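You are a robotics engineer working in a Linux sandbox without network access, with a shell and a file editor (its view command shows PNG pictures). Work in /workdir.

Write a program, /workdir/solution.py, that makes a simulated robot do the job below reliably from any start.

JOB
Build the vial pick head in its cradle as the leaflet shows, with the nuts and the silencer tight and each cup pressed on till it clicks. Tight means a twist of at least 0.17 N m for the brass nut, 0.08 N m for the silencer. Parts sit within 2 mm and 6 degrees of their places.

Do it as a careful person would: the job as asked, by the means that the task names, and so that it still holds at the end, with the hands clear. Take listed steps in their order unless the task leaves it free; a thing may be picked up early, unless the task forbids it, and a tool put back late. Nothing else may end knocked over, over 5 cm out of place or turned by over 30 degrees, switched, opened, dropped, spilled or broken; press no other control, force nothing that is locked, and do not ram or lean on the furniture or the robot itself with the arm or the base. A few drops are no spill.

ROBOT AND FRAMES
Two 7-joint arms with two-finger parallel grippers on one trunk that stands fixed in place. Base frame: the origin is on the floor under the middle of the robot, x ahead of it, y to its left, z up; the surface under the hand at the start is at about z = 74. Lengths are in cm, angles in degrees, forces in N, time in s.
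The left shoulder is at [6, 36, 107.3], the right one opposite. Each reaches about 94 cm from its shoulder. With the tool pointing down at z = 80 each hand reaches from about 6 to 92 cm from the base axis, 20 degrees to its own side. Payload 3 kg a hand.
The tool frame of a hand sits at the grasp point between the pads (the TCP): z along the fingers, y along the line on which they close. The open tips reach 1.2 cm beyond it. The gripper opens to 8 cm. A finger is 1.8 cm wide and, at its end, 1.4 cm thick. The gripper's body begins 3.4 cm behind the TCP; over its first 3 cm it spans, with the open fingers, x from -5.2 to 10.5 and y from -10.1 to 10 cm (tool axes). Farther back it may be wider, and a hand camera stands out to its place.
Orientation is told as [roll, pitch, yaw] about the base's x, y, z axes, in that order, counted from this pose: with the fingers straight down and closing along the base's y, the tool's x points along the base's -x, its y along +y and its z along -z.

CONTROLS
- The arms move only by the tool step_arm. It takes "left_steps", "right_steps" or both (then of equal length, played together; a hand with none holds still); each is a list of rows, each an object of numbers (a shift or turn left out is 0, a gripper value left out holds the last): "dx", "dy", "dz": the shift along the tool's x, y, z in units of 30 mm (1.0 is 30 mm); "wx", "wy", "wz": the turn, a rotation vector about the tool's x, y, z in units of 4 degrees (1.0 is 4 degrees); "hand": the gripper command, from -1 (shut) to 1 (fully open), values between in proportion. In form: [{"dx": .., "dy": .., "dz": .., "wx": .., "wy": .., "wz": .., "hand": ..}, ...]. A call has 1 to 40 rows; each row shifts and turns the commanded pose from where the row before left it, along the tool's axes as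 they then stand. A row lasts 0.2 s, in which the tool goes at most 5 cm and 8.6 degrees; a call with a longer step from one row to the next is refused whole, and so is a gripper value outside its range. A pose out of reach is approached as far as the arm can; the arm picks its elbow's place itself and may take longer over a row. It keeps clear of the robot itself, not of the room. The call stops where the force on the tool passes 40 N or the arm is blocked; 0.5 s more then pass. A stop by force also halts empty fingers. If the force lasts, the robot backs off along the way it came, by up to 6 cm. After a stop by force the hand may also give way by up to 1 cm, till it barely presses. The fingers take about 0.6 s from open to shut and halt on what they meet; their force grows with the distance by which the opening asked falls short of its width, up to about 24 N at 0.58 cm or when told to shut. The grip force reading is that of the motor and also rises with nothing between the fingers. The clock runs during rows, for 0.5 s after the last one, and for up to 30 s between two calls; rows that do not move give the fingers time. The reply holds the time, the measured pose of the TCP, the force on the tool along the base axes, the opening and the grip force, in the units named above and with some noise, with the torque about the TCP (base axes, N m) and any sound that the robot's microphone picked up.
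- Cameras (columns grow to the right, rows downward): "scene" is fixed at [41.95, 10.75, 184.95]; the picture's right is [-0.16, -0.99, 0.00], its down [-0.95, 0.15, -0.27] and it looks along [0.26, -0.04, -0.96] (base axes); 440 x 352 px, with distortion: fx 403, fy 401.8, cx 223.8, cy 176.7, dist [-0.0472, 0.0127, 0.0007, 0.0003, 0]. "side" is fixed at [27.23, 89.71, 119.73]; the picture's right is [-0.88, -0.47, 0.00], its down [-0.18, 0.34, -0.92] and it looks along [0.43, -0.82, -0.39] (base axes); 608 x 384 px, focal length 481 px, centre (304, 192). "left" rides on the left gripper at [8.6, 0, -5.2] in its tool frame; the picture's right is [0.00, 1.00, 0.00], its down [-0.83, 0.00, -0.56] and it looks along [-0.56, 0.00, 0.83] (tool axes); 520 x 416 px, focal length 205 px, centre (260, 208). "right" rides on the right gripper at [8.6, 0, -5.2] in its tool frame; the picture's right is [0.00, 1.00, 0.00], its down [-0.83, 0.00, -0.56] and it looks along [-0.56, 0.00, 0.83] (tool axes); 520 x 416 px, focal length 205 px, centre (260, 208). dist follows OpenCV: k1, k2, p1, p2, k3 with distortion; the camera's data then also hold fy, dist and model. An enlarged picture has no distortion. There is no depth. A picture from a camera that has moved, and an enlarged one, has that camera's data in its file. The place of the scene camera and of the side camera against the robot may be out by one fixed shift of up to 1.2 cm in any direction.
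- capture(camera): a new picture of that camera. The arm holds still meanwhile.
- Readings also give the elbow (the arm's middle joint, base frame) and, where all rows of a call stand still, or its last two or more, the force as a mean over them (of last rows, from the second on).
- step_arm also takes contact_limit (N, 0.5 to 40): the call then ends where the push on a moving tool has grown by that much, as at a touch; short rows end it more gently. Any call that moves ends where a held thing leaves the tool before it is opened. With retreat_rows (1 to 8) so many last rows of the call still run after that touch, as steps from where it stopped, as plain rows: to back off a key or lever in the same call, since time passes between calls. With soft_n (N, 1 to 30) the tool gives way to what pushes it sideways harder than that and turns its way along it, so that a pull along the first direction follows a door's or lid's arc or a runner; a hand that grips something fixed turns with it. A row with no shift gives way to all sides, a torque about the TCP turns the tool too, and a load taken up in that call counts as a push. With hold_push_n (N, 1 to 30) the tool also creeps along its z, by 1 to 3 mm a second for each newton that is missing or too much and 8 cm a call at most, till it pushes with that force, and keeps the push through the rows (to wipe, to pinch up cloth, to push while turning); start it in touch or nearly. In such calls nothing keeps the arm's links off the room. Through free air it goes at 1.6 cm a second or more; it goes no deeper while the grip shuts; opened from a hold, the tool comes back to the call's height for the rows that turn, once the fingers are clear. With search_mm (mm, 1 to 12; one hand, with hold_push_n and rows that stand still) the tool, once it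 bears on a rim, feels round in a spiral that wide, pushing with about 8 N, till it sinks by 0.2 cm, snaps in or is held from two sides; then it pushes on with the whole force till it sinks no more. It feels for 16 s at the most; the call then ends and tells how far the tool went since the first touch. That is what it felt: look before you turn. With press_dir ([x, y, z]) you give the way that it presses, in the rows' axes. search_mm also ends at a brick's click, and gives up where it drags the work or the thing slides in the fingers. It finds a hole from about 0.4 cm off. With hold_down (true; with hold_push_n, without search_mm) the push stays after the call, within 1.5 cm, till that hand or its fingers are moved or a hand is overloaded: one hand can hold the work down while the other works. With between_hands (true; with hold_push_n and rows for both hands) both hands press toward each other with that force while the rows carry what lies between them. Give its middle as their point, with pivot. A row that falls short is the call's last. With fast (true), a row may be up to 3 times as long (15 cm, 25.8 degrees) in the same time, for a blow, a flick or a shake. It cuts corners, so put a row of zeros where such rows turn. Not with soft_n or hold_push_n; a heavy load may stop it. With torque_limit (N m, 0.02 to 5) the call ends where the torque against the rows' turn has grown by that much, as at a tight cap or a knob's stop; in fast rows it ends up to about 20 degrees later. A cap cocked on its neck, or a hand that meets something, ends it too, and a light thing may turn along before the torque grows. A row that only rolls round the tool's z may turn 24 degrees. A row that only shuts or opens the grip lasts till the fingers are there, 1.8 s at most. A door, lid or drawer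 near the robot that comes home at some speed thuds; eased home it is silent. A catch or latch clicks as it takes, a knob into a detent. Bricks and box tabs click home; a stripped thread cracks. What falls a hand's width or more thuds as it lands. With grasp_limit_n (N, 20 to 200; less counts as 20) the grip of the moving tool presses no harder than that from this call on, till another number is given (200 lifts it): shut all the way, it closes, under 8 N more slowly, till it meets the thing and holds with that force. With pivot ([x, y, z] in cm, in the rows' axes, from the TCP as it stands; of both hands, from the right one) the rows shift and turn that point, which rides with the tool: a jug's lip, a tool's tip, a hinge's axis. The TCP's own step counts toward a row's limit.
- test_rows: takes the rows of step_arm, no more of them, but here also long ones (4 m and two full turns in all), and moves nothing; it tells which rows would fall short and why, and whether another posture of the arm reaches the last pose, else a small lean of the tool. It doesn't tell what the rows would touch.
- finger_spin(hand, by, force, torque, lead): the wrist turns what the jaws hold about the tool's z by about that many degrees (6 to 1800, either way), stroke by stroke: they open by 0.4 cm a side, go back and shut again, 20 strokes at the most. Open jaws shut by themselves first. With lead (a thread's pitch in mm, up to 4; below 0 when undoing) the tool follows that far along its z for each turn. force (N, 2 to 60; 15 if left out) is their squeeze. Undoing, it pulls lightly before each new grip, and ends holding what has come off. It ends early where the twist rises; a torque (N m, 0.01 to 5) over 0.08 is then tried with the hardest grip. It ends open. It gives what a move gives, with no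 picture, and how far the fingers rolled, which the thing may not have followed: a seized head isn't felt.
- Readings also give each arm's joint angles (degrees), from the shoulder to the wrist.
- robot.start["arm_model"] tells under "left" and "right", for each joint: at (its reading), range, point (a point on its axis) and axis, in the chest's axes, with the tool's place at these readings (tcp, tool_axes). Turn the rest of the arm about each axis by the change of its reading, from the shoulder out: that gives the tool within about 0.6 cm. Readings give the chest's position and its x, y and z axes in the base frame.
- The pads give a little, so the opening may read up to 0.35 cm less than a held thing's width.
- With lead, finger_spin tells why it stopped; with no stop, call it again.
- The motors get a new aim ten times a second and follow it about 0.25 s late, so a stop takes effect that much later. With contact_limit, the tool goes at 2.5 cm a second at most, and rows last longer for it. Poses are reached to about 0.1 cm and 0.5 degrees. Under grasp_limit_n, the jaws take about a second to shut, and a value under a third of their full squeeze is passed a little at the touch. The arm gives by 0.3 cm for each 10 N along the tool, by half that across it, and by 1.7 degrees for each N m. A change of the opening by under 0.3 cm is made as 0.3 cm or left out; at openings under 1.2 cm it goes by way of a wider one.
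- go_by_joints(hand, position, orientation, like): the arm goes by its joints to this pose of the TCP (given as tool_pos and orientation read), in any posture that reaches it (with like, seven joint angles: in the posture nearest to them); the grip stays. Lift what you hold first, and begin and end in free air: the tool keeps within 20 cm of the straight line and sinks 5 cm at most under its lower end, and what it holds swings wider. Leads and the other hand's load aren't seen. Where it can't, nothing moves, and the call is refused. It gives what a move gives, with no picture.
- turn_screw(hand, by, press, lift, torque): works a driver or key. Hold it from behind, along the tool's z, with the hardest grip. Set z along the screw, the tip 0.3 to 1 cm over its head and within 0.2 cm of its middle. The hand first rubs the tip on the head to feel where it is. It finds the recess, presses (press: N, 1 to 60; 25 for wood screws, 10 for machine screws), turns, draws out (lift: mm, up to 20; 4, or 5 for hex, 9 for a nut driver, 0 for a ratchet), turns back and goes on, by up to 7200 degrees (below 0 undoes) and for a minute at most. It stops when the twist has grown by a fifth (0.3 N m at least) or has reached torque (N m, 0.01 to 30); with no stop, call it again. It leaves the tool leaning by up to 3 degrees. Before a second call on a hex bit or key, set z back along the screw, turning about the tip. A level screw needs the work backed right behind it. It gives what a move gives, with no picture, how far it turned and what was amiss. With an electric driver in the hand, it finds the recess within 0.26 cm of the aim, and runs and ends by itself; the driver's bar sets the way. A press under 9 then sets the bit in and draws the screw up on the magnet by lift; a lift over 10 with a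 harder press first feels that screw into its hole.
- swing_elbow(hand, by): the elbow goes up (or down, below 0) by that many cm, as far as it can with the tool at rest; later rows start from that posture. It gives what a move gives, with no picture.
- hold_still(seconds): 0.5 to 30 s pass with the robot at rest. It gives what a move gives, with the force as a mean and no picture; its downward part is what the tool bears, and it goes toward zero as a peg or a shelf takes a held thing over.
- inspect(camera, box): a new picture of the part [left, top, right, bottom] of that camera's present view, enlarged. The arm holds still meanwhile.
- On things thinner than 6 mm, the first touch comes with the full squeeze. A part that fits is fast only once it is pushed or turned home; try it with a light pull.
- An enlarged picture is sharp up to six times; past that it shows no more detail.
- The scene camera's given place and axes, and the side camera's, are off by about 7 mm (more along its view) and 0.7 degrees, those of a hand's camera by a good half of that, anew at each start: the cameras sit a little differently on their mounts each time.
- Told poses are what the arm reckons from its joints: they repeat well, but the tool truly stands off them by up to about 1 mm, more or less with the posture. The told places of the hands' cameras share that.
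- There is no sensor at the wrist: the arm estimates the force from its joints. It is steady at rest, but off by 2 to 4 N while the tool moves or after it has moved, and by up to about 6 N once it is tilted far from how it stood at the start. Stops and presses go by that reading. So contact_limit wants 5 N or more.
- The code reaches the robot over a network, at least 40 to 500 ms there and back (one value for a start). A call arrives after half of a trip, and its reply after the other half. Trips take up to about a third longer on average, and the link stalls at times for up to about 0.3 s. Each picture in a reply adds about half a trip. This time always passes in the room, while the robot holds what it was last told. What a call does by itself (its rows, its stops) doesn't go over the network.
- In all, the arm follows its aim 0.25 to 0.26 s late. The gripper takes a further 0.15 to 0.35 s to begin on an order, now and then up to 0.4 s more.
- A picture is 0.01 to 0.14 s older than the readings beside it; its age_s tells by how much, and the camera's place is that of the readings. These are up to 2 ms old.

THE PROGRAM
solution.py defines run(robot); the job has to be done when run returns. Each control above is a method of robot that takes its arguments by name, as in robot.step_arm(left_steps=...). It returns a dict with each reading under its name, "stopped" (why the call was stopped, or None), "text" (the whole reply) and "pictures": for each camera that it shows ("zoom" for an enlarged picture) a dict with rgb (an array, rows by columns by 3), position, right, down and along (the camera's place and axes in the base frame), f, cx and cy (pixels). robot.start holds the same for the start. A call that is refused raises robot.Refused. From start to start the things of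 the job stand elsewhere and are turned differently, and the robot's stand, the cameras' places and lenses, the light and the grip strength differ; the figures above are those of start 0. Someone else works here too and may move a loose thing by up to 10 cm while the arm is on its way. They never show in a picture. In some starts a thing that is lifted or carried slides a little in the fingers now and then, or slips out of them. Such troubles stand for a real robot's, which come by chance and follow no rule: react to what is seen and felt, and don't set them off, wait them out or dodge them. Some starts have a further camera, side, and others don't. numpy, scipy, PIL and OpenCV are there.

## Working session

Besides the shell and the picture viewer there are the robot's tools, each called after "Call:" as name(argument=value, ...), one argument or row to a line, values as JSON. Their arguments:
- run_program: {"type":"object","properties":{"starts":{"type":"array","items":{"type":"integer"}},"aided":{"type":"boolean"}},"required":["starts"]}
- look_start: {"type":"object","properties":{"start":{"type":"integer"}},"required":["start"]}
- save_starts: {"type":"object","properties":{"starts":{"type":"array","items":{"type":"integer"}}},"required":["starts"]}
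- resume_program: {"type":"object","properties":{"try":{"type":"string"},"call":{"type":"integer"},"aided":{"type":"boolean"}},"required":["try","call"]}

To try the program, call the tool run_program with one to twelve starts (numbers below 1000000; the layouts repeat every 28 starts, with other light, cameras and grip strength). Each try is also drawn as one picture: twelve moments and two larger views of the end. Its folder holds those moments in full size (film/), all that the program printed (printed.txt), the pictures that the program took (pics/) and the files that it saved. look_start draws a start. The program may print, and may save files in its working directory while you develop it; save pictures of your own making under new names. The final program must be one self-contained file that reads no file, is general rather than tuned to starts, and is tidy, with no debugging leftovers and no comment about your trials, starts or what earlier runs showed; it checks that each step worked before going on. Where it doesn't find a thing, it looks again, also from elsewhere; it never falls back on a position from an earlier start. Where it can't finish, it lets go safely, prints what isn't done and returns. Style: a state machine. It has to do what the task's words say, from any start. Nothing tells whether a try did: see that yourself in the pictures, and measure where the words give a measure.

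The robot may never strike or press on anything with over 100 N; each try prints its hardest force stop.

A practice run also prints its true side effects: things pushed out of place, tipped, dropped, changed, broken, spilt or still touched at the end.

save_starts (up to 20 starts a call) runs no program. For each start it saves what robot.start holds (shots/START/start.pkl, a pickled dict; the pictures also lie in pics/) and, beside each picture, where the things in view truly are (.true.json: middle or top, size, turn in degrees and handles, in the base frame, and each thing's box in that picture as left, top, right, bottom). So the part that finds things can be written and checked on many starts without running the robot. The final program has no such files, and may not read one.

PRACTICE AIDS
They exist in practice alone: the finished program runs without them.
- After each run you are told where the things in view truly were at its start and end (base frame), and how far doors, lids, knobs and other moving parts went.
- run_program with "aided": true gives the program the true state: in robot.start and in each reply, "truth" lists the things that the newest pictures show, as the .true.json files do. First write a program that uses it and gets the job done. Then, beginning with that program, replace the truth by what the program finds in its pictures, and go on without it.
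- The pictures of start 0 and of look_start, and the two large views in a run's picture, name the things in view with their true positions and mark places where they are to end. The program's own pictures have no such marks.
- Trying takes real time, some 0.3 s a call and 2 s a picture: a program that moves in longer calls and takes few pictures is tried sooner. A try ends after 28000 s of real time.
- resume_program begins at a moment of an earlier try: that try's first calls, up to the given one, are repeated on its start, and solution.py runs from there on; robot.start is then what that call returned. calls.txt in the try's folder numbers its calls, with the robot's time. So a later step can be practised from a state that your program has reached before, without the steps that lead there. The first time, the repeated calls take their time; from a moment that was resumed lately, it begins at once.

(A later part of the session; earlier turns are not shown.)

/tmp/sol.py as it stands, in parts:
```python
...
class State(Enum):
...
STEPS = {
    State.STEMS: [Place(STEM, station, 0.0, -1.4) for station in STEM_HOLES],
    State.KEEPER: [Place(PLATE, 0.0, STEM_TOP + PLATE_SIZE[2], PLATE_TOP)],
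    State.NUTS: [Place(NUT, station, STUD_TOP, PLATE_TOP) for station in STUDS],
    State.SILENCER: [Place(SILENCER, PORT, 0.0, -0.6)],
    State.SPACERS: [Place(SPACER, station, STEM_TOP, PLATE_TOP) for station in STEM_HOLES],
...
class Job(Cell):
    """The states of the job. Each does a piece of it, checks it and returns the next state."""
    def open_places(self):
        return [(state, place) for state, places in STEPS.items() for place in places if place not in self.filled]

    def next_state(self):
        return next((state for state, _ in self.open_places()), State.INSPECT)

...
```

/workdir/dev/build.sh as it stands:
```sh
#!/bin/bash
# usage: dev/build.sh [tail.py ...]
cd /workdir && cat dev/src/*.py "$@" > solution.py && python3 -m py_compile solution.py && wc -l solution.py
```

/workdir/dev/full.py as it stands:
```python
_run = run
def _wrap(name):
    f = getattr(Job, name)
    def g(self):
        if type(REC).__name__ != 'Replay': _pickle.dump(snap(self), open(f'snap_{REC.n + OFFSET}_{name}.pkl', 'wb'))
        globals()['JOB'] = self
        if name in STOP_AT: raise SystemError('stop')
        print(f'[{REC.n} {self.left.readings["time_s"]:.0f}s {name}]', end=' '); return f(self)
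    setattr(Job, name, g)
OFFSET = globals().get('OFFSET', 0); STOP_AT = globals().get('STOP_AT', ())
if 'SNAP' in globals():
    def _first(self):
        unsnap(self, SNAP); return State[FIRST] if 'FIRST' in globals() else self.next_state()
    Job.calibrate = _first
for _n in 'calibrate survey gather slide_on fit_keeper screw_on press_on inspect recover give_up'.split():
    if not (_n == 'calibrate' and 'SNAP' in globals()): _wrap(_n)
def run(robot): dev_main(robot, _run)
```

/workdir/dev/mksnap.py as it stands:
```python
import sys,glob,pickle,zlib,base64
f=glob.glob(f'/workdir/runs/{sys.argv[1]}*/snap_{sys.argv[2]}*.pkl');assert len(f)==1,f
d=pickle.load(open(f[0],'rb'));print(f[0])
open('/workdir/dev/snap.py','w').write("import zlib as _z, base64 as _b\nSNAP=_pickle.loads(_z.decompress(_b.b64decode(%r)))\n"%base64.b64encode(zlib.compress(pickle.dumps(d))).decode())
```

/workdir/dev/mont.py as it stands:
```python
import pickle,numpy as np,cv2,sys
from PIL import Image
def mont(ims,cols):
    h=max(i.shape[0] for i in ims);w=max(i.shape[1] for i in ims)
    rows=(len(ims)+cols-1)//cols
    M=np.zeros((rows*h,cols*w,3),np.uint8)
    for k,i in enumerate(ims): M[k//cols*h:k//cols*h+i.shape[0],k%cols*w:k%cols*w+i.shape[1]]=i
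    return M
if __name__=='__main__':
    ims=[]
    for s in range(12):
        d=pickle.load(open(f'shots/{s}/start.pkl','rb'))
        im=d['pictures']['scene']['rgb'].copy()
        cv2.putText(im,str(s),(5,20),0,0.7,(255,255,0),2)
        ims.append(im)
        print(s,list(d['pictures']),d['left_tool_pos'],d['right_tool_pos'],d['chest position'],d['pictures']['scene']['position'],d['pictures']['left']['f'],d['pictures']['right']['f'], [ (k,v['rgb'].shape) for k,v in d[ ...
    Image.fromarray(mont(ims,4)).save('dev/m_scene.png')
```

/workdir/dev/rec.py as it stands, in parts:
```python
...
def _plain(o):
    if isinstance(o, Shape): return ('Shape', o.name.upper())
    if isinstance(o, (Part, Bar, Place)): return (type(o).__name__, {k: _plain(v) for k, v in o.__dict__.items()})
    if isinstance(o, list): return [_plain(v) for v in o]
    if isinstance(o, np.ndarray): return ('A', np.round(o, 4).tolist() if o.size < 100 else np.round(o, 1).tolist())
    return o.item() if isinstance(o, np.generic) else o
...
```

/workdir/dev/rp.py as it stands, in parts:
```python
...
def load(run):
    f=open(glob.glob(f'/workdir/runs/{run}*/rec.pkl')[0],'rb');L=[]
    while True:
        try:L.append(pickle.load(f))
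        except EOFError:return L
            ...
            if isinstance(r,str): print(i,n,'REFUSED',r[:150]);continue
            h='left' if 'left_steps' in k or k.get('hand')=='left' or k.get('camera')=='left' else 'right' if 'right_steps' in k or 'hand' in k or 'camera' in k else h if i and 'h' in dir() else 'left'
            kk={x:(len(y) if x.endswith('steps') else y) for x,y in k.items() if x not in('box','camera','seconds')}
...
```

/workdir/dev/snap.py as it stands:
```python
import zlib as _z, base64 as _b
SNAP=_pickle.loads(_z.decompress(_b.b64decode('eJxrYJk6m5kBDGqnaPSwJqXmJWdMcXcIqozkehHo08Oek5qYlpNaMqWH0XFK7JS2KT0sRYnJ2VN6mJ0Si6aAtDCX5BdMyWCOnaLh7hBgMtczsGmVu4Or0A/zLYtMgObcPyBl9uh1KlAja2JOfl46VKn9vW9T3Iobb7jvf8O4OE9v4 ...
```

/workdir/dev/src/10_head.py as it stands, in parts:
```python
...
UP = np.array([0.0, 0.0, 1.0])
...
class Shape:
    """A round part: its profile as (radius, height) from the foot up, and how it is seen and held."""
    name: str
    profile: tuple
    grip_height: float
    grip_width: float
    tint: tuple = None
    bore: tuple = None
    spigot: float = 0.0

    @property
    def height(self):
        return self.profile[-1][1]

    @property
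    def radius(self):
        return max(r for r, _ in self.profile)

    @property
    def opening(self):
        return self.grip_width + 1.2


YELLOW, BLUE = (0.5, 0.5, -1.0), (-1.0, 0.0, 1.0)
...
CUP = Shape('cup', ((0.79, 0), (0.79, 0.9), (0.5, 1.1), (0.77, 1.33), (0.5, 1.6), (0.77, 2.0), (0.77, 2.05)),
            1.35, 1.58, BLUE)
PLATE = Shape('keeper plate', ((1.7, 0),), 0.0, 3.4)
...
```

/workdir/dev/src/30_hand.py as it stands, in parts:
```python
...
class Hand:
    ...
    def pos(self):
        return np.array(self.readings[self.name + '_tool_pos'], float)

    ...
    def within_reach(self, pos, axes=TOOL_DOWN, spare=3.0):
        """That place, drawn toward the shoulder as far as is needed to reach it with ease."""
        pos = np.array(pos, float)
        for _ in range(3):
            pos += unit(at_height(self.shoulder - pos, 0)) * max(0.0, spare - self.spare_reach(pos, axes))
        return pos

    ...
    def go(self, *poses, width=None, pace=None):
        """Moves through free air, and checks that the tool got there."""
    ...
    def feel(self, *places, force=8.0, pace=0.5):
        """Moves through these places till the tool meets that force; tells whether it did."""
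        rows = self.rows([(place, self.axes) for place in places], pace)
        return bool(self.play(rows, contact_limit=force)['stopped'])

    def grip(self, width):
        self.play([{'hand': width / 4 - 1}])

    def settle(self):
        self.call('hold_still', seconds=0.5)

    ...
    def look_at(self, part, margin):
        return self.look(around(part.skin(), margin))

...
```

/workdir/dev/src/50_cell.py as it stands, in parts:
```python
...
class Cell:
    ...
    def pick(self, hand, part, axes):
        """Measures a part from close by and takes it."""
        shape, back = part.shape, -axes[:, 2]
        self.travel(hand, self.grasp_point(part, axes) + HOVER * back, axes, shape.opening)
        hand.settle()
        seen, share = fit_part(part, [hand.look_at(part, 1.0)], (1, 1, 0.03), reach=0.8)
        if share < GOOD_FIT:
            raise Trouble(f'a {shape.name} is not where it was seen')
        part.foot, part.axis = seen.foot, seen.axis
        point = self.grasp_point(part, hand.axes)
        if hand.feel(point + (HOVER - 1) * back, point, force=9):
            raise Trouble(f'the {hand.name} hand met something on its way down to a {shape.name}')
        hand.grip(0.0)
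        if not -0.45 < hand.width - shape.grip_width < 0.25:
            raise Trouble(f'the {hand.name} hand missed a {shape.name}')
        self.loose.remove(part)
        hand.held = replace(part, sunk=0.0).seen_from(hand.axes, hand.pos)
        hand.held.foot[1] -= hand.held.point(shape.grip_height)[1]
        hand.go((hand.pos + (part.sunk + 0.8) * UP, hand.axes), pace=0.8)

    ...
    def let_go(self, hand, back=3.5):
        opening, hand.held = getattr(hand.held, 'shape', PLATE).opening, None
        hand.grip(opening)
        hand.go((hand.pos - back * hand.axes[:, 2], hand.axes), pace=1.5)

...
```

View /workdir/dev/m.png

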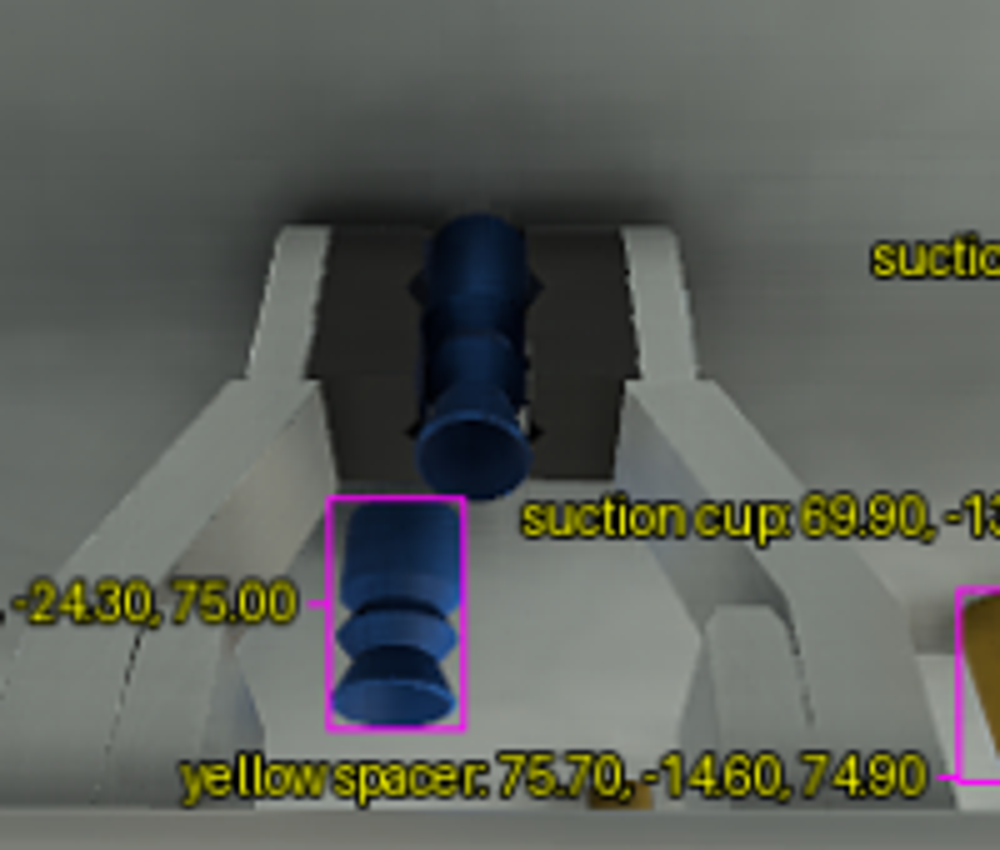

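```bash
cd /workdir/dev && python3 - <<'E'
from rp import *
for run in ('015_start7','015_start0'):
    L=load(run);prev={}
    print(run, L[0][2]['truth'][0])
    for i,(n,k,r) in enumerate(L):
        if isinstance(r,dict) and r.get('truth') and i>70:
            t=r['truth']
            key=[k for k in t[0] if k not in('name','size','turn','box','handles')][0]
            s=[(x['name'][:3],x.get(key)) for x in t if 'spacer' in x['name'] or 'suction' in x['name']]
            if s!=prev: print(i,n,s)
            prev=s
E
```

```text
015_start7 {'name': 'red keeper plate', 'centre': [88.5, 35.2, 74.5], 'size': [20.8, 3.4, 1.0], 'yaw': -94.0, 'tilt': 0, 'foot_top_z': [74.0, 75.0]}
71 inspect [('yel', [57.4, -1.5, 74.9]), ('yel', [75.7, -14.6, 74.9]), ('yel', [63.3, -21.3, 74.9]), ('yel', [58.9, -19.7, 74.9]), ('yel', [57.8, -24.1, 74.9]), ('suc', [62.0, -13.2, 75.0]), ('suc', [65.7, -12.0, 75.0]), ('suc', [69.9, -13.3, 75.0]), ('suc', [74.5, -24.3, 75.0])]
77 step_arm [('yel', [57.4, -1.5, 74.9]), ('yel', [75.7, -14.6, 74.9]), ('yel', [63.3, -21.3, 74.9]), ('yel', [58.9, -19.7, 74.9]), ('yel', [57.8, -24.1, 75.7]), ('suc', [62.0, -13.2, 75.0]), ('suc', [65.7, -12.0, 75.0]), ('suc', [69.9, -13.3, 75.0]), ('suc', [74.5, -24.3, 75.0])]
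78 step_arm [('yel', [57.4, -1.5, 74.9]), ('yel', [75.7, -14.6, 74.9]), ('yel', [63.3, -21.3, 74.9]), ('yel', [58.9, -19.7, 74.9]), ('yel', [63.6, 8.1, 76.4]), ('suc', [62.0, -13.2, 75.0]), ('suc', [65.7, -12.0, 75.0]), ('suc', [69.9, -13.3, 75.0]), ('suc', [74.5, -24.3, 75.0])]
79 inspect [('yel', [57.4, -1.5, 74.9]), ('yel', [75.7, -14.6, 74.9]), ('yel', [63.3, -21.3, 74.9]), ('yel', [58.9, -19.7, 74.9]), ('yel', [63.5, 8.1, 76.4]), ('suc', [62.0, -13.2, 75.0]), ('suc', [65.7, -12.0, 75.0]), ('suc', [69.9, -13.3, 75.0]), ('suc', [74.5, -24.3, 75.0])]
80 step_arm [('yel', [57.4, -1.5, 74.9]), ('yel', [75.7, -14.6, 74.9]), ('yel', [63.3, -21.3, 74.9]), ('yel', [58.9, -19.7, 74.9]), ('yel', [63.4, 7.9, 74.9]), ('suc', [62.0, -13.2, 75.0]), ('suc', [65.7, -12.0, 75.0]), ('suc', [69.9, -13.3, 75.0]), ('suc', [74.5, -24.3, 75.0])]
87 step_arm [('yel', [57.4, -1.5, 74.9]), ('yel', [75.7, -14.6, 74.9]), ('yel', [63.2, -21.3, 74.9]), ('yel', [58.9, -19.7, 74.9]), ('yel', [63.4, 7.9, 74.9]), ('suc', [62.0, -13.2, 75.0]), ('suc', [65.7, -12.0, 75.0]), ('suc', [69.9, -13.3, 75.0]), ('suc', [74.5, -24.3, 75.0])]
88 step_arm [('yel', [57.4, -1.5, 74.9]), ('yel', [75.7, -14.6, 74.9]), ('yel', [63.2, -21.3, 75.6]), ('yel', [58.9, -19.7, 74.9]), ('yel', [63.4, 7.9, 74.9]), ('suc', [62.0, -13.2, 75.0]), ('suc', [65.7, -12.0, 75.0]), ('suc', [69.9, -13.3, 75.0]), ('suc', [74.5, -24.3, 75.0])]
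89 step_arm [('yel', [57.4, -1.5, 74.9]), ('yel', [75.7, -14.6, 74.9]), ('yel', [68.1, 9.5, 76.6]), ('yel', [58.9, -19.7, 74.9]), ('yel', [63.4, 7.9, 74.9]), ('suc', [62.0, -13.2, 75.0]), ('suc', [65.7, -12.0, 75.0]), ('suc', [69.9, -13.3, 75.0]), ('suc', [74.5, -24.3, 75.0])]
91 step_arm [('yel', [57.4, -1.5, 74.9]), ('yel', [75.7, -14.6, 74.9]), ('yel', [68.0, 9.4, 74.9]), ('yel', [58.9, -19.7, 74.9]), ('yel', [63.4, 7.9, 74.9]), ('suc', [62.0, -13.2, 75.0]), ('suc', [65.7, -12.0, 75.0]), ('suc', [69.9, -13.3, 75.0]), ('suc', [74.5, -24.3, 75.0])]
94 step_arm [('yel', [57.4, -1.5, 74.9]), ('yel', [75.7, -14.6, 74.9]), ('yel', [68.0, 9.4, 74.9]), ('yel', [58.9, -19.7, 74.9]), ('yel', [66.5, 12.7, 74.9]), ('suc', [62.0, -13.2, 75.0]), ('suc', [65.7, -12.0, 75.0]), ('suc', [69.9, -13.3, 75.0]), ('suc', [74.5, -24.3, 75.0])]
015_start0 {'name': 'red keeper plate', 'centre': [87.4, 37.2, 74.5], 'size': [20.8, 3.4, 1.0], 'yaw': -81.0, 'tilt': 0, 'foot_top_z': [74.0, 75.0]}
71 inspect [('yel', [57.8, 1.9, 74.9]), ('yel', [64.5, -7.2, 74.9]), ('yel', [65.2, -14.7, 74.9]), ('yel', [57.8, -22.2, 74.9]), ('yel', [69.1, -36.1, 74.9]), ('suc', [73.6, -9.7, 75.0]), ('suc', [60.4, -10.6, 75.0]), ('suc', [76.4, -22.6, 75.0]), ('suc', [70.5, -28.1, 75.0])]
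76 step_arm [('yel', [57.8, 1.9, 74.9]), ('yel', [64.5, -7.2, 74.9]), ('yel', [65.2, -14.7, 74.9]), ('yel', [57.8, -22.2, 74.9]), ('yel', [69.1, -36.0, 74.9]), ('suc', [73.6, -9.7, 75.0]), ('suc', [60.4, -10.6, 75.0]), ('suc', [76.4, -22.6, 75.0]), ('suc', [70.5, -28.1, 75.0])]
77 step_arm [('yel', [57.8, 1.9, 74.9]), ('yel', [64.5, -7.2, 74.9]), ('yel', [65.2, -14.7, 74.9]), ('yel', [57.8, -22.2, 74.9]), ('yel', [69.1, -36.0, 75.7]), ('suc', [73.6, -9.7, 75.0]), ('suc', [60.4, -10.6, 75.0]), ('suc', [76.4, -22.6, 75.0]), ('suc', [70.5, -28.1, 75.0])]
78 step_arm [('yel', [57.8, 1.9, 74.9]), ('yel', [64.5, -7.2, 74.9]), ('yel', [65.2, -14.7, 74.9]), ('yel', [57.8, -22.2, 74.9]), ('yel', [68.5, -31.1, 74.9]), ('suc', [73.6, -9.7, 75.0]), ('suc', [60.4, -10.6, 75.0]), ('suc', [76.4, -22.6, 75.0]), ('suc', [70.5, -28.1, 75.0])]
```

```bash
cd /workdir && ls runs/014_start0 runs/013_start0 dev; cat runs/014_start0/printed.txt | cut -c1-1500; tail -5 runs/014_start0/calls.txt; nproc; free -g
```

```text
dev:
ba.pkl
build.sh
e1.py
e2.py
e3.py
e4.py
e5.py
e6.py
fits.py
full.py
lib.py
m.png
m2.png
m_scene.png
mk.sh
mksnap.py
mont.py
rec.py
rp.py
show.py
snap.py
src
t1.py
t10.py
t11.py
t12.py
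t13.py
t14.py
t15.py
t16.py
t17.py
t18.py
t2.py
t3.py
t4.py
t5.py
t6.py
t7.py
t8.py
t9.py
top.py
x1.py
x2.py
x3.py

runs/013_start0:
calls.txt
film
film.png
pics
printed.txt
rec.pkl
snap_112_PLATE.pkl
solution.py

runs/014_start0:
calls.txt
film
film.png
pics
printed.txt
rec.pkl
solution.py
3 Bar(top=array([86.89, 37.14, 74.9 ]), along=array([-0.16,  0.99,  0.  ])) Bar(top=array([87.36, 37.23, 74.89]), along=array([-0.16,  0.99,  0.  ]))
shift [-4.   -0.06  0.  ]
7 dragged
10 Bar(top=array([83.05, 37.11, 74.9 ]), along=array([-0.16,  0.99,  0.  ])) Bar(top=array([83.46, 37.17, 74.89]), along=array([-0.16,  0.99,  0.  ]))
17 Bar(top=array([-0.03, -0.  ,  0.37]), along=array([-1.  ,  0.  , -0.01])) 3.39
21 Bar(top=array([76.98, 12.05, 84.8 ]), along=array([ 0.  , -1.  ,  0.01])) Bar(top=array([76.96, 12.03, 84.77]), along=array([ 0.  , -1.  ,  0.01]))
24 [ 0.03 -0.    5.38] [   0.23 -100.      0.07]
25 False [ 0.04 -0.01  1.42] [-0.9, 0.5, 4.0] [0.15, 0.1, 0.11]
calls 26 cpu 5 {'step_arm': (16, 71), 'capture': (4, 4), 'inspect': (4, 3), 'hold_still': (2, 4)}
135 212.0 s step_arm
136 212.8 s step_arm
137 213.5 s step_arm
138 217.8 s step_arm
139 217.9 s capture
2
               total        used        free      shared  buff/cache   available
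Mem:               3           0           3           0           0           3
Swap:              0           0           0
```

```bash
cd /workdir && python3 - <<'E'
import re
p='dev/src/10_head.py';s=open(p).read()
s=s.replace("""    spigot: float = 0.0

    @property
    def height""","""    spigot: float = 0.0
    squeeze: float = 0.0  # the opening to ask for: a soft part is not to be crushed

    @property
    def height""")
s=s.replace("1.35, 1.58, BLUE)","1.35, 1.58, BLUE, squeeze=1.35)")
open(p,'w').write(s)
p='dev/src/50_cell.py';s=open(p).read()
s=s.replace("""        hand.grip(0.0)
        if not -0.45 < hand.width - shape.grip_width < 0.25:""","""        hand.grip(shape.squeeze)
        if not -0.45 < hand.width - shape.grip_width < 0.25:""")
open(p,'w').write(s)
import pickle
d=pickle.load(open('runs/015_start0/snap_71_gather.pkl','rb'))
print(d.keys())
d['loose']=[x for x in d['loose'] if x[1]['shape'][1]!='STEM']
d['plate']=None
for x in d['loose']: print(x[1]['shape'],x[1]['foot'])
pickle.dump(d,open('runs/014_start0/snap_139_nuts.pkl','wb'))
E
python3 dev/mksnap.py 014 139
cat > dev/x4.py <<'E'
OFFSET=139
SNAP['filled']=[_plain(p) for s in (State.STEMS,State.KEEPER) for p in STEPS[s]]
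STEPS[State.SPACERS]=STEPS[State.SPACERS][:2]; STEPS[State.CUPS]=STEPS[State.CUPS][:2]
GOOD_FIT=0.3
def _skip(self):
    for h in (self.left,self.right):
        if h.held and h.width>0.5:
            h.look_at(h.carried,1.5)
        if h.pos[2]<90:
            h.held=None; h.grip(max(h.width+1,2.5)); h.go((h.within_reach(h.pos+5*UP,h.axes,0),h.axes))
    self.filled.append(self.open_places()[0][1]); return self.next_state()
Job.recover=_skip
E
dev/build.sh dev/rec.py dev/snap.py dev/x4.py dev/full.py
```

```text
dict_keys(['bench', 'leaflet', 'rack', 'plate', 'loose', 'filled', 'left', 'right'])
('Shape', 'SILENCER') ('A', [60.0287, 50.4195, 74.9431])
('Shape', 'SPACER') ('A', [57.8281, -22.1464, 73.9443])
('Shape', 'SPACER') ('A', [57.8642, 1.9321, 73.9433])
('Shape', 'SPACER') ('A', [64.5275, -7.1193, 73.9441])
('Shape', 'SPACER') ('A', [65.1927, -14.6519, 73.944])
('Shape', 'SPACER') ('A', [69.1315, -36.1568, 73.9434])
('Shape', 'NUT') ('A', [74.787, -26.6133, 73.9446])
('Shape', 'NUT') ('A', [76.6374, -17.1472, 73.9444])
('Shape', 'CUP') ('A', [60.4094, -10.5787, 73.9471])
('Shape', 'CUP') ('A', [70.5046, -28.1394, 73.9442])
('Shape', 'CUP') ('A', [73.7075, -9.6701, 73.9435])
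('Shape', 'CUP') ('A', [76.4749, -22.6334, 73.9433])
('Shape', 'CUP') ('A', [80.4501, -35.9015, 73.942])
/workdir/runs/014_start0/snap_139_nuts.pkl
1551 solution.py
```

Call:
resume_program(
  try="014_start0",
  call=139,
  aided=true,
)

```text
start 0: the program ran to its end; ended at 218 s after 0 calls; force stops 0; side effects: head keeper is still touched; picture: runs/016_start0/film.png
truly, at the start (base frame, cm): red keeper plate middle [87.4, 37.2, 74.5], turned -81.0 degrees; cup stem middle [61.9, 47.0, 77.1], turned -61.0 degrees; yellow spacer middle [57.8, 1.9, 74.9], turned -126.0 degrees; cup stem middle [63.8, 43.7, 77.1], turned -61.0 degrees; yellow spacer middle [64.5, -7.2, 74.9], turned -118.0 degrees; cup stem middle [65.7, 40.4, 77.1], turned -61.0 degrees; yellow spacer middle [65.2, -14.7, 74.9], turned -87.0 degrees; cup stem middle [67.5, 37.1, 77.1], turned -61.0 degrees; yellow spacer middle [57.8, -22.2, 74.9], turned -114.0 degrees; cup stem middle [69.4, 33.8, 77.1], turned -61.0 degrees; yellow spacer middle [69.1, -36.1, 74.9], turned -56.0 degrees; silencer middle [60.1, 50.4, 77.1], turned -61.0 degrees; suction cup middle [73.6, -9.7, 75.0], turned -113.0 degrees; suction cup middle [60.4, -10.6, 75.0], turned -126.0 degrees; suction cup middle [76.4, -22.6, 75.0], turned -68.0 degrees; suction cup middle [70.5, -28.1, 75.0], turned -74.0 degrees
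truly, at the end (base frame, cm): red keeper plate middle [77.1, 11.9, 79.5], turned -90.0 degrees; cup stem middle [77.0, 17.0, 79.9], turned -121.0 degrees; yellow spacer middle [57.8, 1.9, 74.9], turned -126.0 degrees; cup stem middle [77.0, 14.5, 79.9], turned -130.0 degrees; yellow spacer middle [64.5, -7.2, 74.9], turned -118.0 degrees; cup stem middle [77.0, 12.0, 79.9], turned -131.0 degrees; yellow spacer middle [65.2, -14.7, 74.9], turned -87.0 degrees; cup stem middle [77.0, 9.5, 79.9], turned -130.0 degrees; yellow spacer middle [57.8, -22.2, 74.9], turned -114.0 degrees; cup stem middle [77.0, 7.0, 79.9], turned -131.0 degrees; yellow spacer middle [69.1, -36.1, 74.9], turned -56.0 degrees; silencer middle [60.1, 50.4, 77.1], turned -61.0 degrees; suction cup middle [73.6, -9.7, 75.0], turned -113.0 degrees; suction cup middle [60.4, -10.6, 75.0], turned -126.0 degrees; suction cup middle [76.4, -22.6, 75.0], turned -68.0 degrees; suction cup middle [70.5, -28.1, 75.0], turned -74.0 degrees
Traceback (most recent call last):
  File "solution.py", line 1493, in dev_main
    try: body(r)
         ~~~~^^^
  File "solution.py", line 1462, in run
    state = actions[state]()
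  File "solution.py", line 1547, in _first
    unsnap(self, SNAP); return State[FIRST] if 'FIRST' in globals() else self.next_state()
    ~~~~~~^^^^^^^^^^^^
  File "solution.py", line 1520, in unsnap
    else: setattr(c, k, _rich(v))
                        ~~~~~^^^
  File "solution.py", line 1507, in _rich
    if isinstance(o, list): return [_rich(v) for v in o]
                                    ~~~~~^^^
  File "solution.py", line 1511, in _rich
    return globals()[o[0]](**{k: _rich(v) for k, v in o[1].items()})
                                 ~~~~~^^^
  File "solution.py", line 1509, in _rich
    if o[0] == 'Shape': return globals()[o[1]]
                               ~~~~~~~~~^^^^^^
KeyError: 'KEEPER PLATE'

calls 0 cpu 0 {}
```

```bash
cd /workdir && sed -i "s/return ('Shape', o.name.upper())/return ('Shape', o.name.upper().split()[-1])/" dev/rec.py && cat >> dev/x4.py <<'E'
_us=unsnap
def unsnap(c,d):
    _us(c,d); h=c.left; h.settle(); print(h.pos,h.width); c.let_go(h)
E
dev/build.sh dev/rec.py dev/snap.py dev/x4.py dev/full.py
```

```text
1554 solution.py
```

Call:
resume_program(
  try="014_start0",
  call=139,
  aided=true,
)

```text
start 0: the program ran to its end; ended at 660 s after 143 calls; force stops 0; side effects: none; picture: runs/017_start0/film.png
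truly, at the start (base frame, cm): red keeper plate middle [87.4, 37.2, 74.5], turned -81.0 degrees; cup stem middle [61.9, 47.0, 77.1], turned -61.0 degrees; yellow spacer middle [57.8, 1.9, 74.9], turned -126.0 degrees; cup stem middle [63.8, 43.7, 77.1], turned -61.0 degrees; yellow spacer middle [64.5, -7.2, 74.9], turned -118.0 degrees; cup stem middle [65.7, 40.4, 77.1], turned -61.0 degrees; yellow spacer middle [65.2, -14.7, 74.9], turned -87.0 degrees; cup stem middle [67.5, 37.1, 77.1], turned -61.0 degrees; yellow spacer middle [57.8, -22.2, 74.9], turned -114.0 degrees; cup stem middle [69.4, 33.8, 77.1], turned -61.0 degrees; yellow spacer middle [69.1, -36.1, 74.9], turned -56.0 degrees; silencer middle [60.1, 50.4, 77.1], turned -61.0 degrees; suction cup middle [73.6, -9.7, 75.0], turned -113.0 degrees; suction cup middle [60.4, -10.6, 75.0], turned -126.0 degrees; suction cup middle [76.4, -22.6, 75.0], turned -68.0 degrees; suction cup middle [70.5, -28.1, 75.0], turned -74.0 degrees
truly, at the end (base frame, cm): red keeper plate middle [77.0, 11.9, 79.5], turned -91.0 degrees; cup stem middle [77.0, 16.9, 79.9], turned -123.0 degrees; yellow spacer middle [59.4, -3.0, 74.9], turned -123.0 degrees; cup stem middle [77.0, 14.4, 79.9], turned -128.0 degrees; yellow spacer middle [64.5, -7.2, 74.9], turned -118.0 degrees; cup stem middle [77.0, 11.9, 79.9], turned -130.0 degrees; yellow spacer middle [65.2, -14.7, 74.9], turned -87.0 degrees; cup stem middle [77.0, 9.4, 79.9], turned -129.0 degrees; yellow spacer middle [57.8, -22.2, 74.9], turned -114.0 degrees; cup stem middle [77.0, 6.9, 79.9], turned -131.0 degrees; yellow spacer middle [69.1, -36.1, 74.9], turned -56.0 degrees; silencer middle [73.3, 6.1, 75.6], turned 14.0 degrees; suction cup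 middle [77.0, 9.4, 83.0], turned -146.0 degrees; suction cup middle [60.4, -10.6, 75.0], turned -126.0 degrees; suction cup middle [76.4, -22.6, 75.0], turned -68.0 degrees; suction cup middle [70.5, -28.1, 75.0], turned -74.0 degrees
[77.02 12.05 80.27] 3.39
[3 222s screw_on] short 0.75
 None 0.5069557155151814 {'stopped': None, 'time_s': 333.4, 'fingers rolled': 1040.0, 'strokes': 7, 'pictures': {}}
 None 0.2469060573461861 {'stopped': None, 'time_s': 392.9, 'fingers rolled': 900.0, 'strokes': 6, 'pictures': {}}
 the twist at the wrist rose to the torque asked for 0.14855572793722738 {'stopped': 'the twist at the wrist rose to the torque asked for', 'time_s': 427.7, 'fingers rolled': 254.0, 'strokes': 4, 'pictures': {}}
confirm nut 9.0 [ 0.02 -0.05  0.15] 0.3 0.69
[34 430s screw_on] short 1.15
 the grip shut on nothing 0.8366015789062602 {'stopped': 'the grip shut on nothing', 'time_s': 500.6, 'heard': 'thud', 'fingers rolled': 130.0, 'strokes': 2, 'pictures': {}}
confirm nut -9.0 [-0.01 -0.   -0.83] 0.1 0.09
[63 503s screw_on] short 1.11
 the grip shut on nothing 0.7310111495556327 {'stopped': 'the grip shut on nothing', 'time_s': 571.4, 'fingers rolled': 170.0, 'strokes': 2, 'pictures': {}}
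confirm silencer 13.4 [0.   0.07 0.55] 0.9 0.22
[93 574s slide_on] spacers: a spacer is not where it was seen
[97 583s recover] [99 586s slide_on] spacers: a spacer is not where it was seen
[102 588s recover] [104 591s press_on] cups: the left arm was stopped: stopped in row 1 (left hand): the held thing left the tool; the commanded pose is now the measured one
[110 599s recover] [113 601s press_on] short -0.24 None ow: [-4.51, -37.51, 138.19]
left joints allow a turn about the tool's z of: [160.0, -200.0]
chest position: [-0.02, 0.01, 107.29]
chest axes: [[1.0, 0.0, 0.0002], [0.0, 1.0, 0.0], [-0.0002, 0.0, 1.0]]
confirm cup 2.5 [ 0.03 -0.03  0.13] 0.7 1.0
[142 656s inspect] calls 143 cpu 7 {'hold_still': (16, 21), 'step_arm': (98, 305), 'inspect': (24, 21), 'finger_spin': (5, 400)}
```

```bash
cd /workdir/dev; python3 rp.py 017_start0 -t -n 4-143 | cut -c1-210 | sed 's/step_a //; s/left_steps/L/; s/right_steps/R/; s/contact_limit/cl/' | grep -v hold_s
```

```text
4 227s {'L': 20} [40.17, 40.2, 101.3] [-0.4, 0.1, -25.4] F [0.2, -0.9, -0.9] w 4.6 0.1 
5 230s {'R': 15} [76.61, -17.17, 80.1] [0.3, -0.1, 29.9] F [1.6, 2.2, 0.2] w 3.35 0.2 
7 inspect {}
8 235s {'R': 15, 'cl': 9} [76.62, -16.93, 75.64] [0.2, -0.2, 29.9] F [2.5, 2.1, -0.1] w 3.35 0.0 
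9 236s {'R': 1} [76.61, -16.94, 75.63] [0.2, -0.2, 29.9] F [2.4, 2.0, -0.2] w 2.03 23.6 
10 237s {'R': 1} [76.65, -16.91, 76.35] [0.3, -0.2, 29.9] F [2.4, 2.2, -1.1] w 2.03 23.8 
11 243s {'R': 25} [63.39, 7.99, 77.02] [0.3, -0.2, 29.9] F [0.1, 1.4, 0.2] w 2.03 24.2 
12 inspect {}
13 244s {'R': 1} [63.61, 8.1, 76.57] [-0.1, 1.4, 29.8] F [1.1, -0.4, 0.6] w 2.03 23.6 
14 246s {'R': 8, 'cl': 6} [63.72, 8.17, 75.63] [-0.1, 1.4, 29.9] F [0.9, -0.5, 0.2] w 2.03 24.0 stopped in row 7 (right hand): the force on the tool changed stopped in row 7 (right h
15 247s {'R': 1} [63.71, 8.16, 75.63] [-0.1, 1.4, 29.9] F [0.8, -0.5, 0.1] w 3.43 0.1 
16 249s {'R': 5} [63.74, 8.19, 79.11] [-0.1, 1.4, 29.8] F [2.9, 1.2, -2.1] w 3.43 0.1 
17 254s {'R': 22} [40.14, -40.08, 101.22] [-0.1, -0.1, 25.5] F [0.6, 1.6, -1.7] w 3.43 0.0 
18 257s {'L': 16} [63.53, 8.13, 80.04] [0.1, 0.0, -59.8] F [-0.9, -0.1, 0.1] w 3.39 0.1 
20 inspect {}
21 262s {'L': 15, 'cl': 9} [63.47, 7.85, 75.56] [0.1, 0.0, -59.8] F [0.9, -1.1, 0.0] w 3.39 0.1 
22 263s {'L': 1} [63.47, 7.85, 75.54] [0.1, 0.0, -60.3] F [1.1, -1.3, 0.2] w 2.03 23.9 
23 264s {'L': 1} [63.5, 7.86, 76.37] [0.1, 0.0, -60.3] F [0.0, -1.8, -1.5] w 2.03 24.6 
24 268s {'L': 17} [76.95, 3.02, 84.15] [-0.1, -0.2, -89.6] F [1.1, -0.3, 0.1] w 2.03 23.7 
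26 inspect {}
27 271s {'L': 4} [76.96, 2.85, 82.75] [0.1, 1.0, -89.6] F [0.1, -0.6, -0.3] w 2.03 23.6 
28 272s {'L': 8, 'cl': 6} [76.96, 2.85, 82.13] [0.1, 1.0, -89.6] F [0.5, -0.7, 0.2] w 2.03 24.3 stopped in row 5 (left hand): the force on the tool changed  stopped in row 5 (left han
29 333s finger {'hand': 'left', 'by': 1800, 'force': 15, 'torque': 0.25, 'lead': 1.0} [77.02, 2.92, 81.89] [-0.8, -0.2, 129.3] F [-0.7, -0.1, 0.2] w 3.24 0.0  fingers rolled=1040.0 strokes=7
30 393s finger {'hand': 'left', 'by': 1800, 'force': 15, 'torque': 0.25, 'lead': 1.0} [76.92, 2.99, 81.63] [-0.7, -0.2, 128.9] F [1.0, -0.6, -0.3] w 3.24 0.2  fingers rolled=900.0 strokes=6
31 428s finger {'hand': 'left', 'by': 1800, 'force': 15, 'torque': 0.25, 'lead': 1.0} [76.96, 2.95, 81.53] [0.2, 0.7, -130.4] F [0.2, -0.1, -0.3] w 3.31 0.1 the twist at the wrist rose to the torque asked for f
32 428s {'L': 1} [76.96, 2.95, 81.53] [0.2, 0.7, -130.4] F [0.2, -0.2, -0.3] w 3.31 0.2 
33 430s {'L': 5} [76.9, 2.9, 84.99] [0.2, 0.7, -130.4] F [-1.0, -0.5, -0.5] w 3.31 0.1 
34 inspect {}
35 435s {'L': 18} [39.82, 39.92, 101.26] [-0.1, 0.0, -24.6] F [-0.8, -0.3, -2.6] w 3.31 0.0 
36 438s {'R': 13} [74.73, -26.6, 80.06] [-0.2, 0.1, 20.2] F [-0.3, 0.9, 1.0] w 3.43 0.1 
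38 inspect {}
39 443s {'R': 15, 'cl': 9} [74.85, -26.38, 75.58] [-0.2, 0.1, 20.1] F [0.3, 1.9, 1.2] w 3.43 0.1 
40 444s {'R': 1} [74.84, -26.39, 75.57] [-0.2, 0.0, 20.1] F [0.1, 1.9, 1.2] w 2.03 23.7 
41 445s {'R': 1} [74.82, -26.41, 76.36] [-0.2, 0.1, 20.1] F [-0.2, 2.1, -0.8] w 2.03 24.2 
42 451s {'R': 27} [63.66, 8.01, 77.22] [0.1, -0.1, 20.1] F [0.6, 2.0, 0.1] w 2.03 23.8 
43 inspect {}
44 452s {'R': 1} [63.68, 8.15, 76.39] [-0.4, 1.5, 20.0] F [-0.7, 1.3, 0.1] w 2.03 24.0 
45 454s {'R': 7, 'cl': 6} [63.72, 8.15, 75.57] [-0.4, 1.6, 20.0] F [-0.8, 2.1, 0.5] w 2.03 24.5 stopped in row 7 (right hand): the force on the tool changed stopped in row 7 (right h
46 455s {'R': 1} [63.71, 8.02, 75.58] [-0.4, 1.6, 20.0] F [-0.7, 2.3, 0.4] w 3.43 0.0 
47 456s {'R': 5} [63.86, 8.11, 79.02] [-0.4, 1.6, 20.0] F [0.4, 1.6, 0.3] w 3.43 0.1 
48 461s {'R': 22} [39.9, -40.03, 101.3] [0.3, 0.0, 24.9] F [2.0, 1.8, -1.3] w 3.43 0.2 
49 465s {'L': 16} [63.47, 8.14, 80.11] [0.2, 0.1, -60.2] F [0.2, 0.1, -0.6] w 3.31 0.1 
51 inspect {}
52 470s {'L': 15, 'cl': 9} [63.39, 7.79, 75.63] [0.2, 0.1, -60.2] F [0.1, -0.7, -0.7] w 3.31 0.1 
53 471s {'L': 1} [63.39, 7.79, 75.62] [0.2, 0.1, -60.2] F [-0.2, -0.9, -0.6] w 2.03 24.4 
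54 472s {'L': 1} [63.39, 7.8, 76.42] [0.2, 0.1, -60.2] F [1.7, -0.7, -1.1] w 2.03 24.1 
55 476s {'L': 19} [77.0, 21.05, 84.18] [0.2, 0.0, -90.0] F [-0.3, 0.1, -0.5] w 2.03 23.8 
57 inspect {}
58 479s {'L': 4} [76.98, 21.03, 82.92] [0.1, 0.0, -90.0] F [-0.4, -0.2, -0.8] w 2.03 23.7 
59 480s {'L': 8, 'cl': 6} [77.03, 21.06, 82.68] [0.1, 0.0, -90.0] F [0.2, 0.4, -0.7] w 2.03 23.9 stopped in row 5 (left hand): the force on the tool changed  stopped in row 5 (left ha
60 501s finger {'hand': 'left', 'by': 1800, 'force': 15, 'torque': 0.25, 'lead': 1.0} [77.08, 21.08, 82.37] [-0.1, -0.2, -40.0] F [-0.5, 0.4, -0.8] w 0.0 0.1 the grip shut on nothing heard=thud fingers rolled=1
61 502s {'L': 1} [77.08, 21.08, 82.37] [-0.1, -0.2, -40.0] F [-0.8, 0.2, -0.6] w 3.39 0.1 
62 503s {'L': 5} [77.06, 21.1, 85.9] [-0.1, -0.2, -40.0] F [-0.8, -0.2, -0.9] w 3.39 0.0 
63 inspect {}
64 507s {'L': 13} [60.04, 50.44, 83.11] [0.0, -0.2, -19.9] F [0.4, -0.1, -0.4] w 3.08 0.1 
66 inspect {}
67 512s {'L': 15, 'cl': 9} [60.08, 50.37, 78.52] [-0.1, -0.1, -19.9] F [-0.3, -0.2, -0.5] w 3.08 0.0 
68 513s {'L': 1} [60.08, 50.37, 78.56] [-0.1, -0.1, -19.9] F [-0.2, -0.2, -0.3] w 1.87 24.0 
69 515s {'L': 4} [60.08, 50.38, 79.97] [-0.1, -0.1, -19.9] F [-0.4, 0.3, -1.1] w 1.87 24.3 
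70 520s {'L': 24} [63.44, 7.91, 78.92] [0.0, -0.1, -20.2] F [0.6, -1.1, -0.8] w 1.87 23.6 
71 inspect {}
72 522s {'L': 8, 'cl': 6} [63.36, 7.96, 77.54] [0.0, 0.0, -20.2] F [0.2, -1.0, -1.9] w 1.87 23.9 stopped in row 7 (left hand): the force on the tool changed  stopped in row 7 (left ha
73 523s {'L': 1} [63.44, 7.97, 77.52] [0.0, 0.0, -20.2] F [-0.2, -0.5, -1.4] w 3.04 0.1 
74 525s {'L': 5} [63.43, 8.05, 81.04] [0.0, 0.0, -20.2] F [0.2, -0.5, -0.9] w 3.04 0.0 
75 529s {'L': 18} [39.86, 39.88, 101.25] [0.2, -0.1, -24.9] F [0.5, -0.7, -0.9] w 3.04 0.0 
76 533s {'R': 17} [63.27, 7.98, 81.99] [0.0, 0.2, 40.2] F [1.2, -1.3, 0.6] w 3.16 0.1 
78 inspect {}
79 538s {'R': 14, 'cl': 9} [63.41, 8.13, 77.57] [0.0, 0.2, 40.2] F [-0.4, 1.0, 2.1] w 3.16 0.1 
80 539s {'R': 1} [63.4, 8.13, 77.56] [0.0, 0.2, 40.2] F [-0.4, 1.0, 2.1] w 1.87 24.2 
81 540s {'R': 1} [63.4, 8.1, 78.34] [0.0, 0.2, 40.2] F [-1.4, 1.6, -0.1] w 1.87 24.3 
82 545s {'R': 21} [76.92, -1.39, 83.74] [-0.3, 0.1, 90.0] F [1.6, 0.5, 2.8] w 1.87 23.8 
84 inspect {}
85 548s {'R': 4} [77.05, -1.52, 82.11] [0.3, 3.4, 90.0] F [0.2, -0.2, 4.7] w 1.87 23.8 
86 548s {'R': 1} [77.04, -1.53, 82.11] [0.1, 3.2, 90.0] F [1.8, 0.8, 5.7] w 1.87 24.1 
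87 549s {'R': 1} [77.03, -1.52, 82.11] [0.0, 3.2, 90.0] F [1.4, 0.6, 7.5] w 1.87 23.9 
88 550s {'R': 1} [77.04, -1.51, 82.1] [0.2, 3.5, 90.0] F [1.3, 1.7, 10.8] w 1.87 24.2 
89 551s {'R': 7, 'cl': 6} [77.0, -1.62, 82.13] [0.7, 3.4, 90.1] F [1.3, 0.9, -0.6] w 1.87 23.7 stopped in row 3 (right hand): the force on the tool changed stopped in row 3 (right ha
90 571s finger {'hand': 'right', 'by': 1800, 'force': 15, 'torque': 0.13, 'lead': 0.907} [76.92, -1.67, 81.75] [1.4, 3.6, 100.1] F [2.2, 0.5, -0.6] w 0.0 4.6 the grip shut on nothing fingers rolled=170.0 stroke
91 573s {'R': 1} [76.92, -1.67, 81.75] [1.4, 3.6, 100.1] F [2.1, 0.5, -0.6] w 3.08 0.1 
92 574s {'R': 5} [76.95, -1.46, 85.2] [1.4, 3.6, 100.1] F [2.9, 0.5, 0.1] w 3.08 0.0 
93 inspect {}
94 579s {'R': 18} [39.99, -39.95, 101.36] [-0.2, 0.0, 25.1] F [1.6, 2.8, 1.3] w 3.08 0.0 
95 582s {'L': 14} [57.84, 1.97, 79.96] [0.1, 0.2, -59.9] F [-0.2, -0.4, 0.0] w 3.04 0.1 
97 inspect {}
98 585s {'L': 1} [57.82, 1.99, 79.94] [0.1, 0.1, -59.9] F [-0.3, -0.7, -0.3] w 4.06 0.1 
99 586s {'L': 4} [57.86, 1.96, 84.96] [0.1, 0.1, -59.9] F [-0.6, -0.8, -1.4] w 4.06 0.0 
100 587s {'L': 4} [57.87, 1.92, 79.92] [0.1, 0.1, -59.9] F [0.5, 0.0, -1.0] w 3.04 0.1 
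102 inspect {}
103 590s {'L': 1} [57.86, 1.94, 79.93] [-0.2, -0.3, -59.9] F [0.8, -0.6, -0.8] w 4.06 0.1 
104 591s {'L': 4} [57.85, 1.93, 84.96] [-0.3, -0.2, -59.9] F [-0.2, 0.9, -0.4] w 4.06 0.1 
105 593s {'L': 6} [60.29, -10.66, 79.75] [0.1, 0.1, -80.1] F [0.0, -0.2, 0.0] w 2.77 0.1 
107 inspect {}
108 598s {'L': 14, 'cl': 9} [60.37, -10.56, 75.33] [0.0, 0.2, -80.1] F [0.2, 0.1, -0.4] w 2.77 0.1 
109 598s {'L': 1} [60.37, -10.56, 75.34] [0.0, 0.2, -80.1] F [0.3, 0.1, -0.4] w 1.4 4.0 
110 599s {'L': 1} [60.37, -10.55, 75.88] [0.1, 0.2, -80.1] F [0.7, 0.0, -0.2] w 1.05 24.3 stopped in row 1 (left hand): the held thing left the tool;  stopped in row 1 (left hand)=the held thing
111 inspect {}
112 600s {'L': 1} [60.36, -10.52, 75.9] [0.0, 0.2, -80.1] F [0.4, -0.4, -0.6] w 2.5 0.1 
113 601s {'L': 4} [60.37, -10.54, 80.85] [0.0, 0.2, -80.0] F [0.6, 0.1, -1.6] w 2.5 0.1 
114 607s {'L': 22} [40.03, 40.08, 101.25] [-0.1, -0.2, -25.0] F [0.4, -0.2, -0.8] w 2.5 0.1 
115 611s {'R': 17} [73.74, -9.7, 79.85] [0.1, -0.1, 50.0] F [1.3, 2.5, -0.5] w 2.81 0.1 
117 inspect {}
118 615s {'R': 15, 'cl': 9} [73.67, -9.61, 75.29] [0.1, -0.1, 50.0] F [3.1, 2.7, 2.0] w 2.81 0.1 
119 616s {'R': 1} [73.68, -9.61, 75.3] [0.1, -0.1, 50.0] F [3.2, 2.8, 1.8] w 1.4 3.6 
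120 617s {'R': 1} [73.66, -9.62, 76.05] [0.1, -0.1, 50.0] F [3.5, 2.3, 1.1] w 1.4 3.3 
121 622s {'R': 23} [63.45, 8.03, 76.83] [0.1, -0.1, 50.0] F [1.2, 0.9, 0.2] w 1.4 2.5 
122 inspect {}
123 623s {'R': 1} [63.47, 7.94, 76.41] [2.6, 0.2, 50.1] F [2.6, 2.3, 1.0] w 1.4 3.3 
124 625s {'R': 7, 'cl': 6} [63.41, 7.88, 75.32] [2.6, 0.2, 50.0] F [2.3, 1.2, 1.8] w 1.4 3.5 stopped in row 7 (right hand): the force on the tool changed stopped in row 7 (right hand
125 626s {'R': 1} [63.41, 7.88, 75.35] [2.6, 0.2, 50.0] F [2.4, 1.6, 1.6] w 2.77 0.1 
126 628s {'R': 5} [63.57, 7.73, 78.8] [2.6, 0.2, 50.0] F [-0.5, 1.0, -0.9] w 2.81 0.1 
127 633s {'R': 22} [40.0, -39.91, 101.53] [-0.1, 0.4, 24.8] F [2.8, 1.3, 0.4] w 2.81 0.0 
128 637s {'L': 16} [63.52, 7.97, 79.91] [0.1, -0.1, -59.9] F [0.7, 0.0, -0.2] w 2.77 0.1 
130 inspect {}
131 642s {'L': 15, 'cl': 9} [63.27, 7.86, 75.32] [0.0, 0.0, -59.9] F [0.9, -1.3, -0.1] w 2.77 0.0 
132 643s {'L': 1} [63.27, 7.86, 75.33] [0.0, 0.0, -59.9] F [0.9, -1.0, -0.2] w 1.4 3.5 
133 643s {'L': 1} [63.24, 7.86, 76.03] [0.0, -0.1, -59.9] F [0.3, -0.5, -1.4] w 1.36 3.6 
134 648s {'L': 18} [76.98, 9.48, 85.52] [-0.1, 0.1, -89.9] F [-0.1, -0.5, 0.0] w 1.44 4.8 
136 inspect {}
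137 650s {'L': 4} [76.98, 9.59, 84.23] [-0.1, 0.0, -89.8] F [0.9, 0.1, -0.7] w 1.56 7.2 
138 651s {'L': 1} [76.98, 9.48, 84.27] [-0.1, 0.0, -89.8] F [1.3, 0.2, -0.9] w 1.56 7.1 
139 653s {'L': 8, 'cl': 25} [77.01, 9.46, 82.93] [0.1, 0.0, -89.8] F [-0.7, -0.2, 5.1] w 1.56 7.5 
140 654s {'L': 1} [77.0, 9.46, 82.93] [-0.1, 0.0, -89.8] F [0.6, -0.4, -1.1] w 2.77 0.2 
141 656s {'L': 5} [76.9, 9.47, 86.06] [-0.1, 0.0, -89.8] F [0.3, -0.4, -1.0] w 2.77 0.1 
142 inspect {}
143 660s {'L': 17} [40.15, 40.13, 101.22] [0.1, 0.0, -25.1] F [1.4, -2.1, -0.4] w 2.77 0.0 
```

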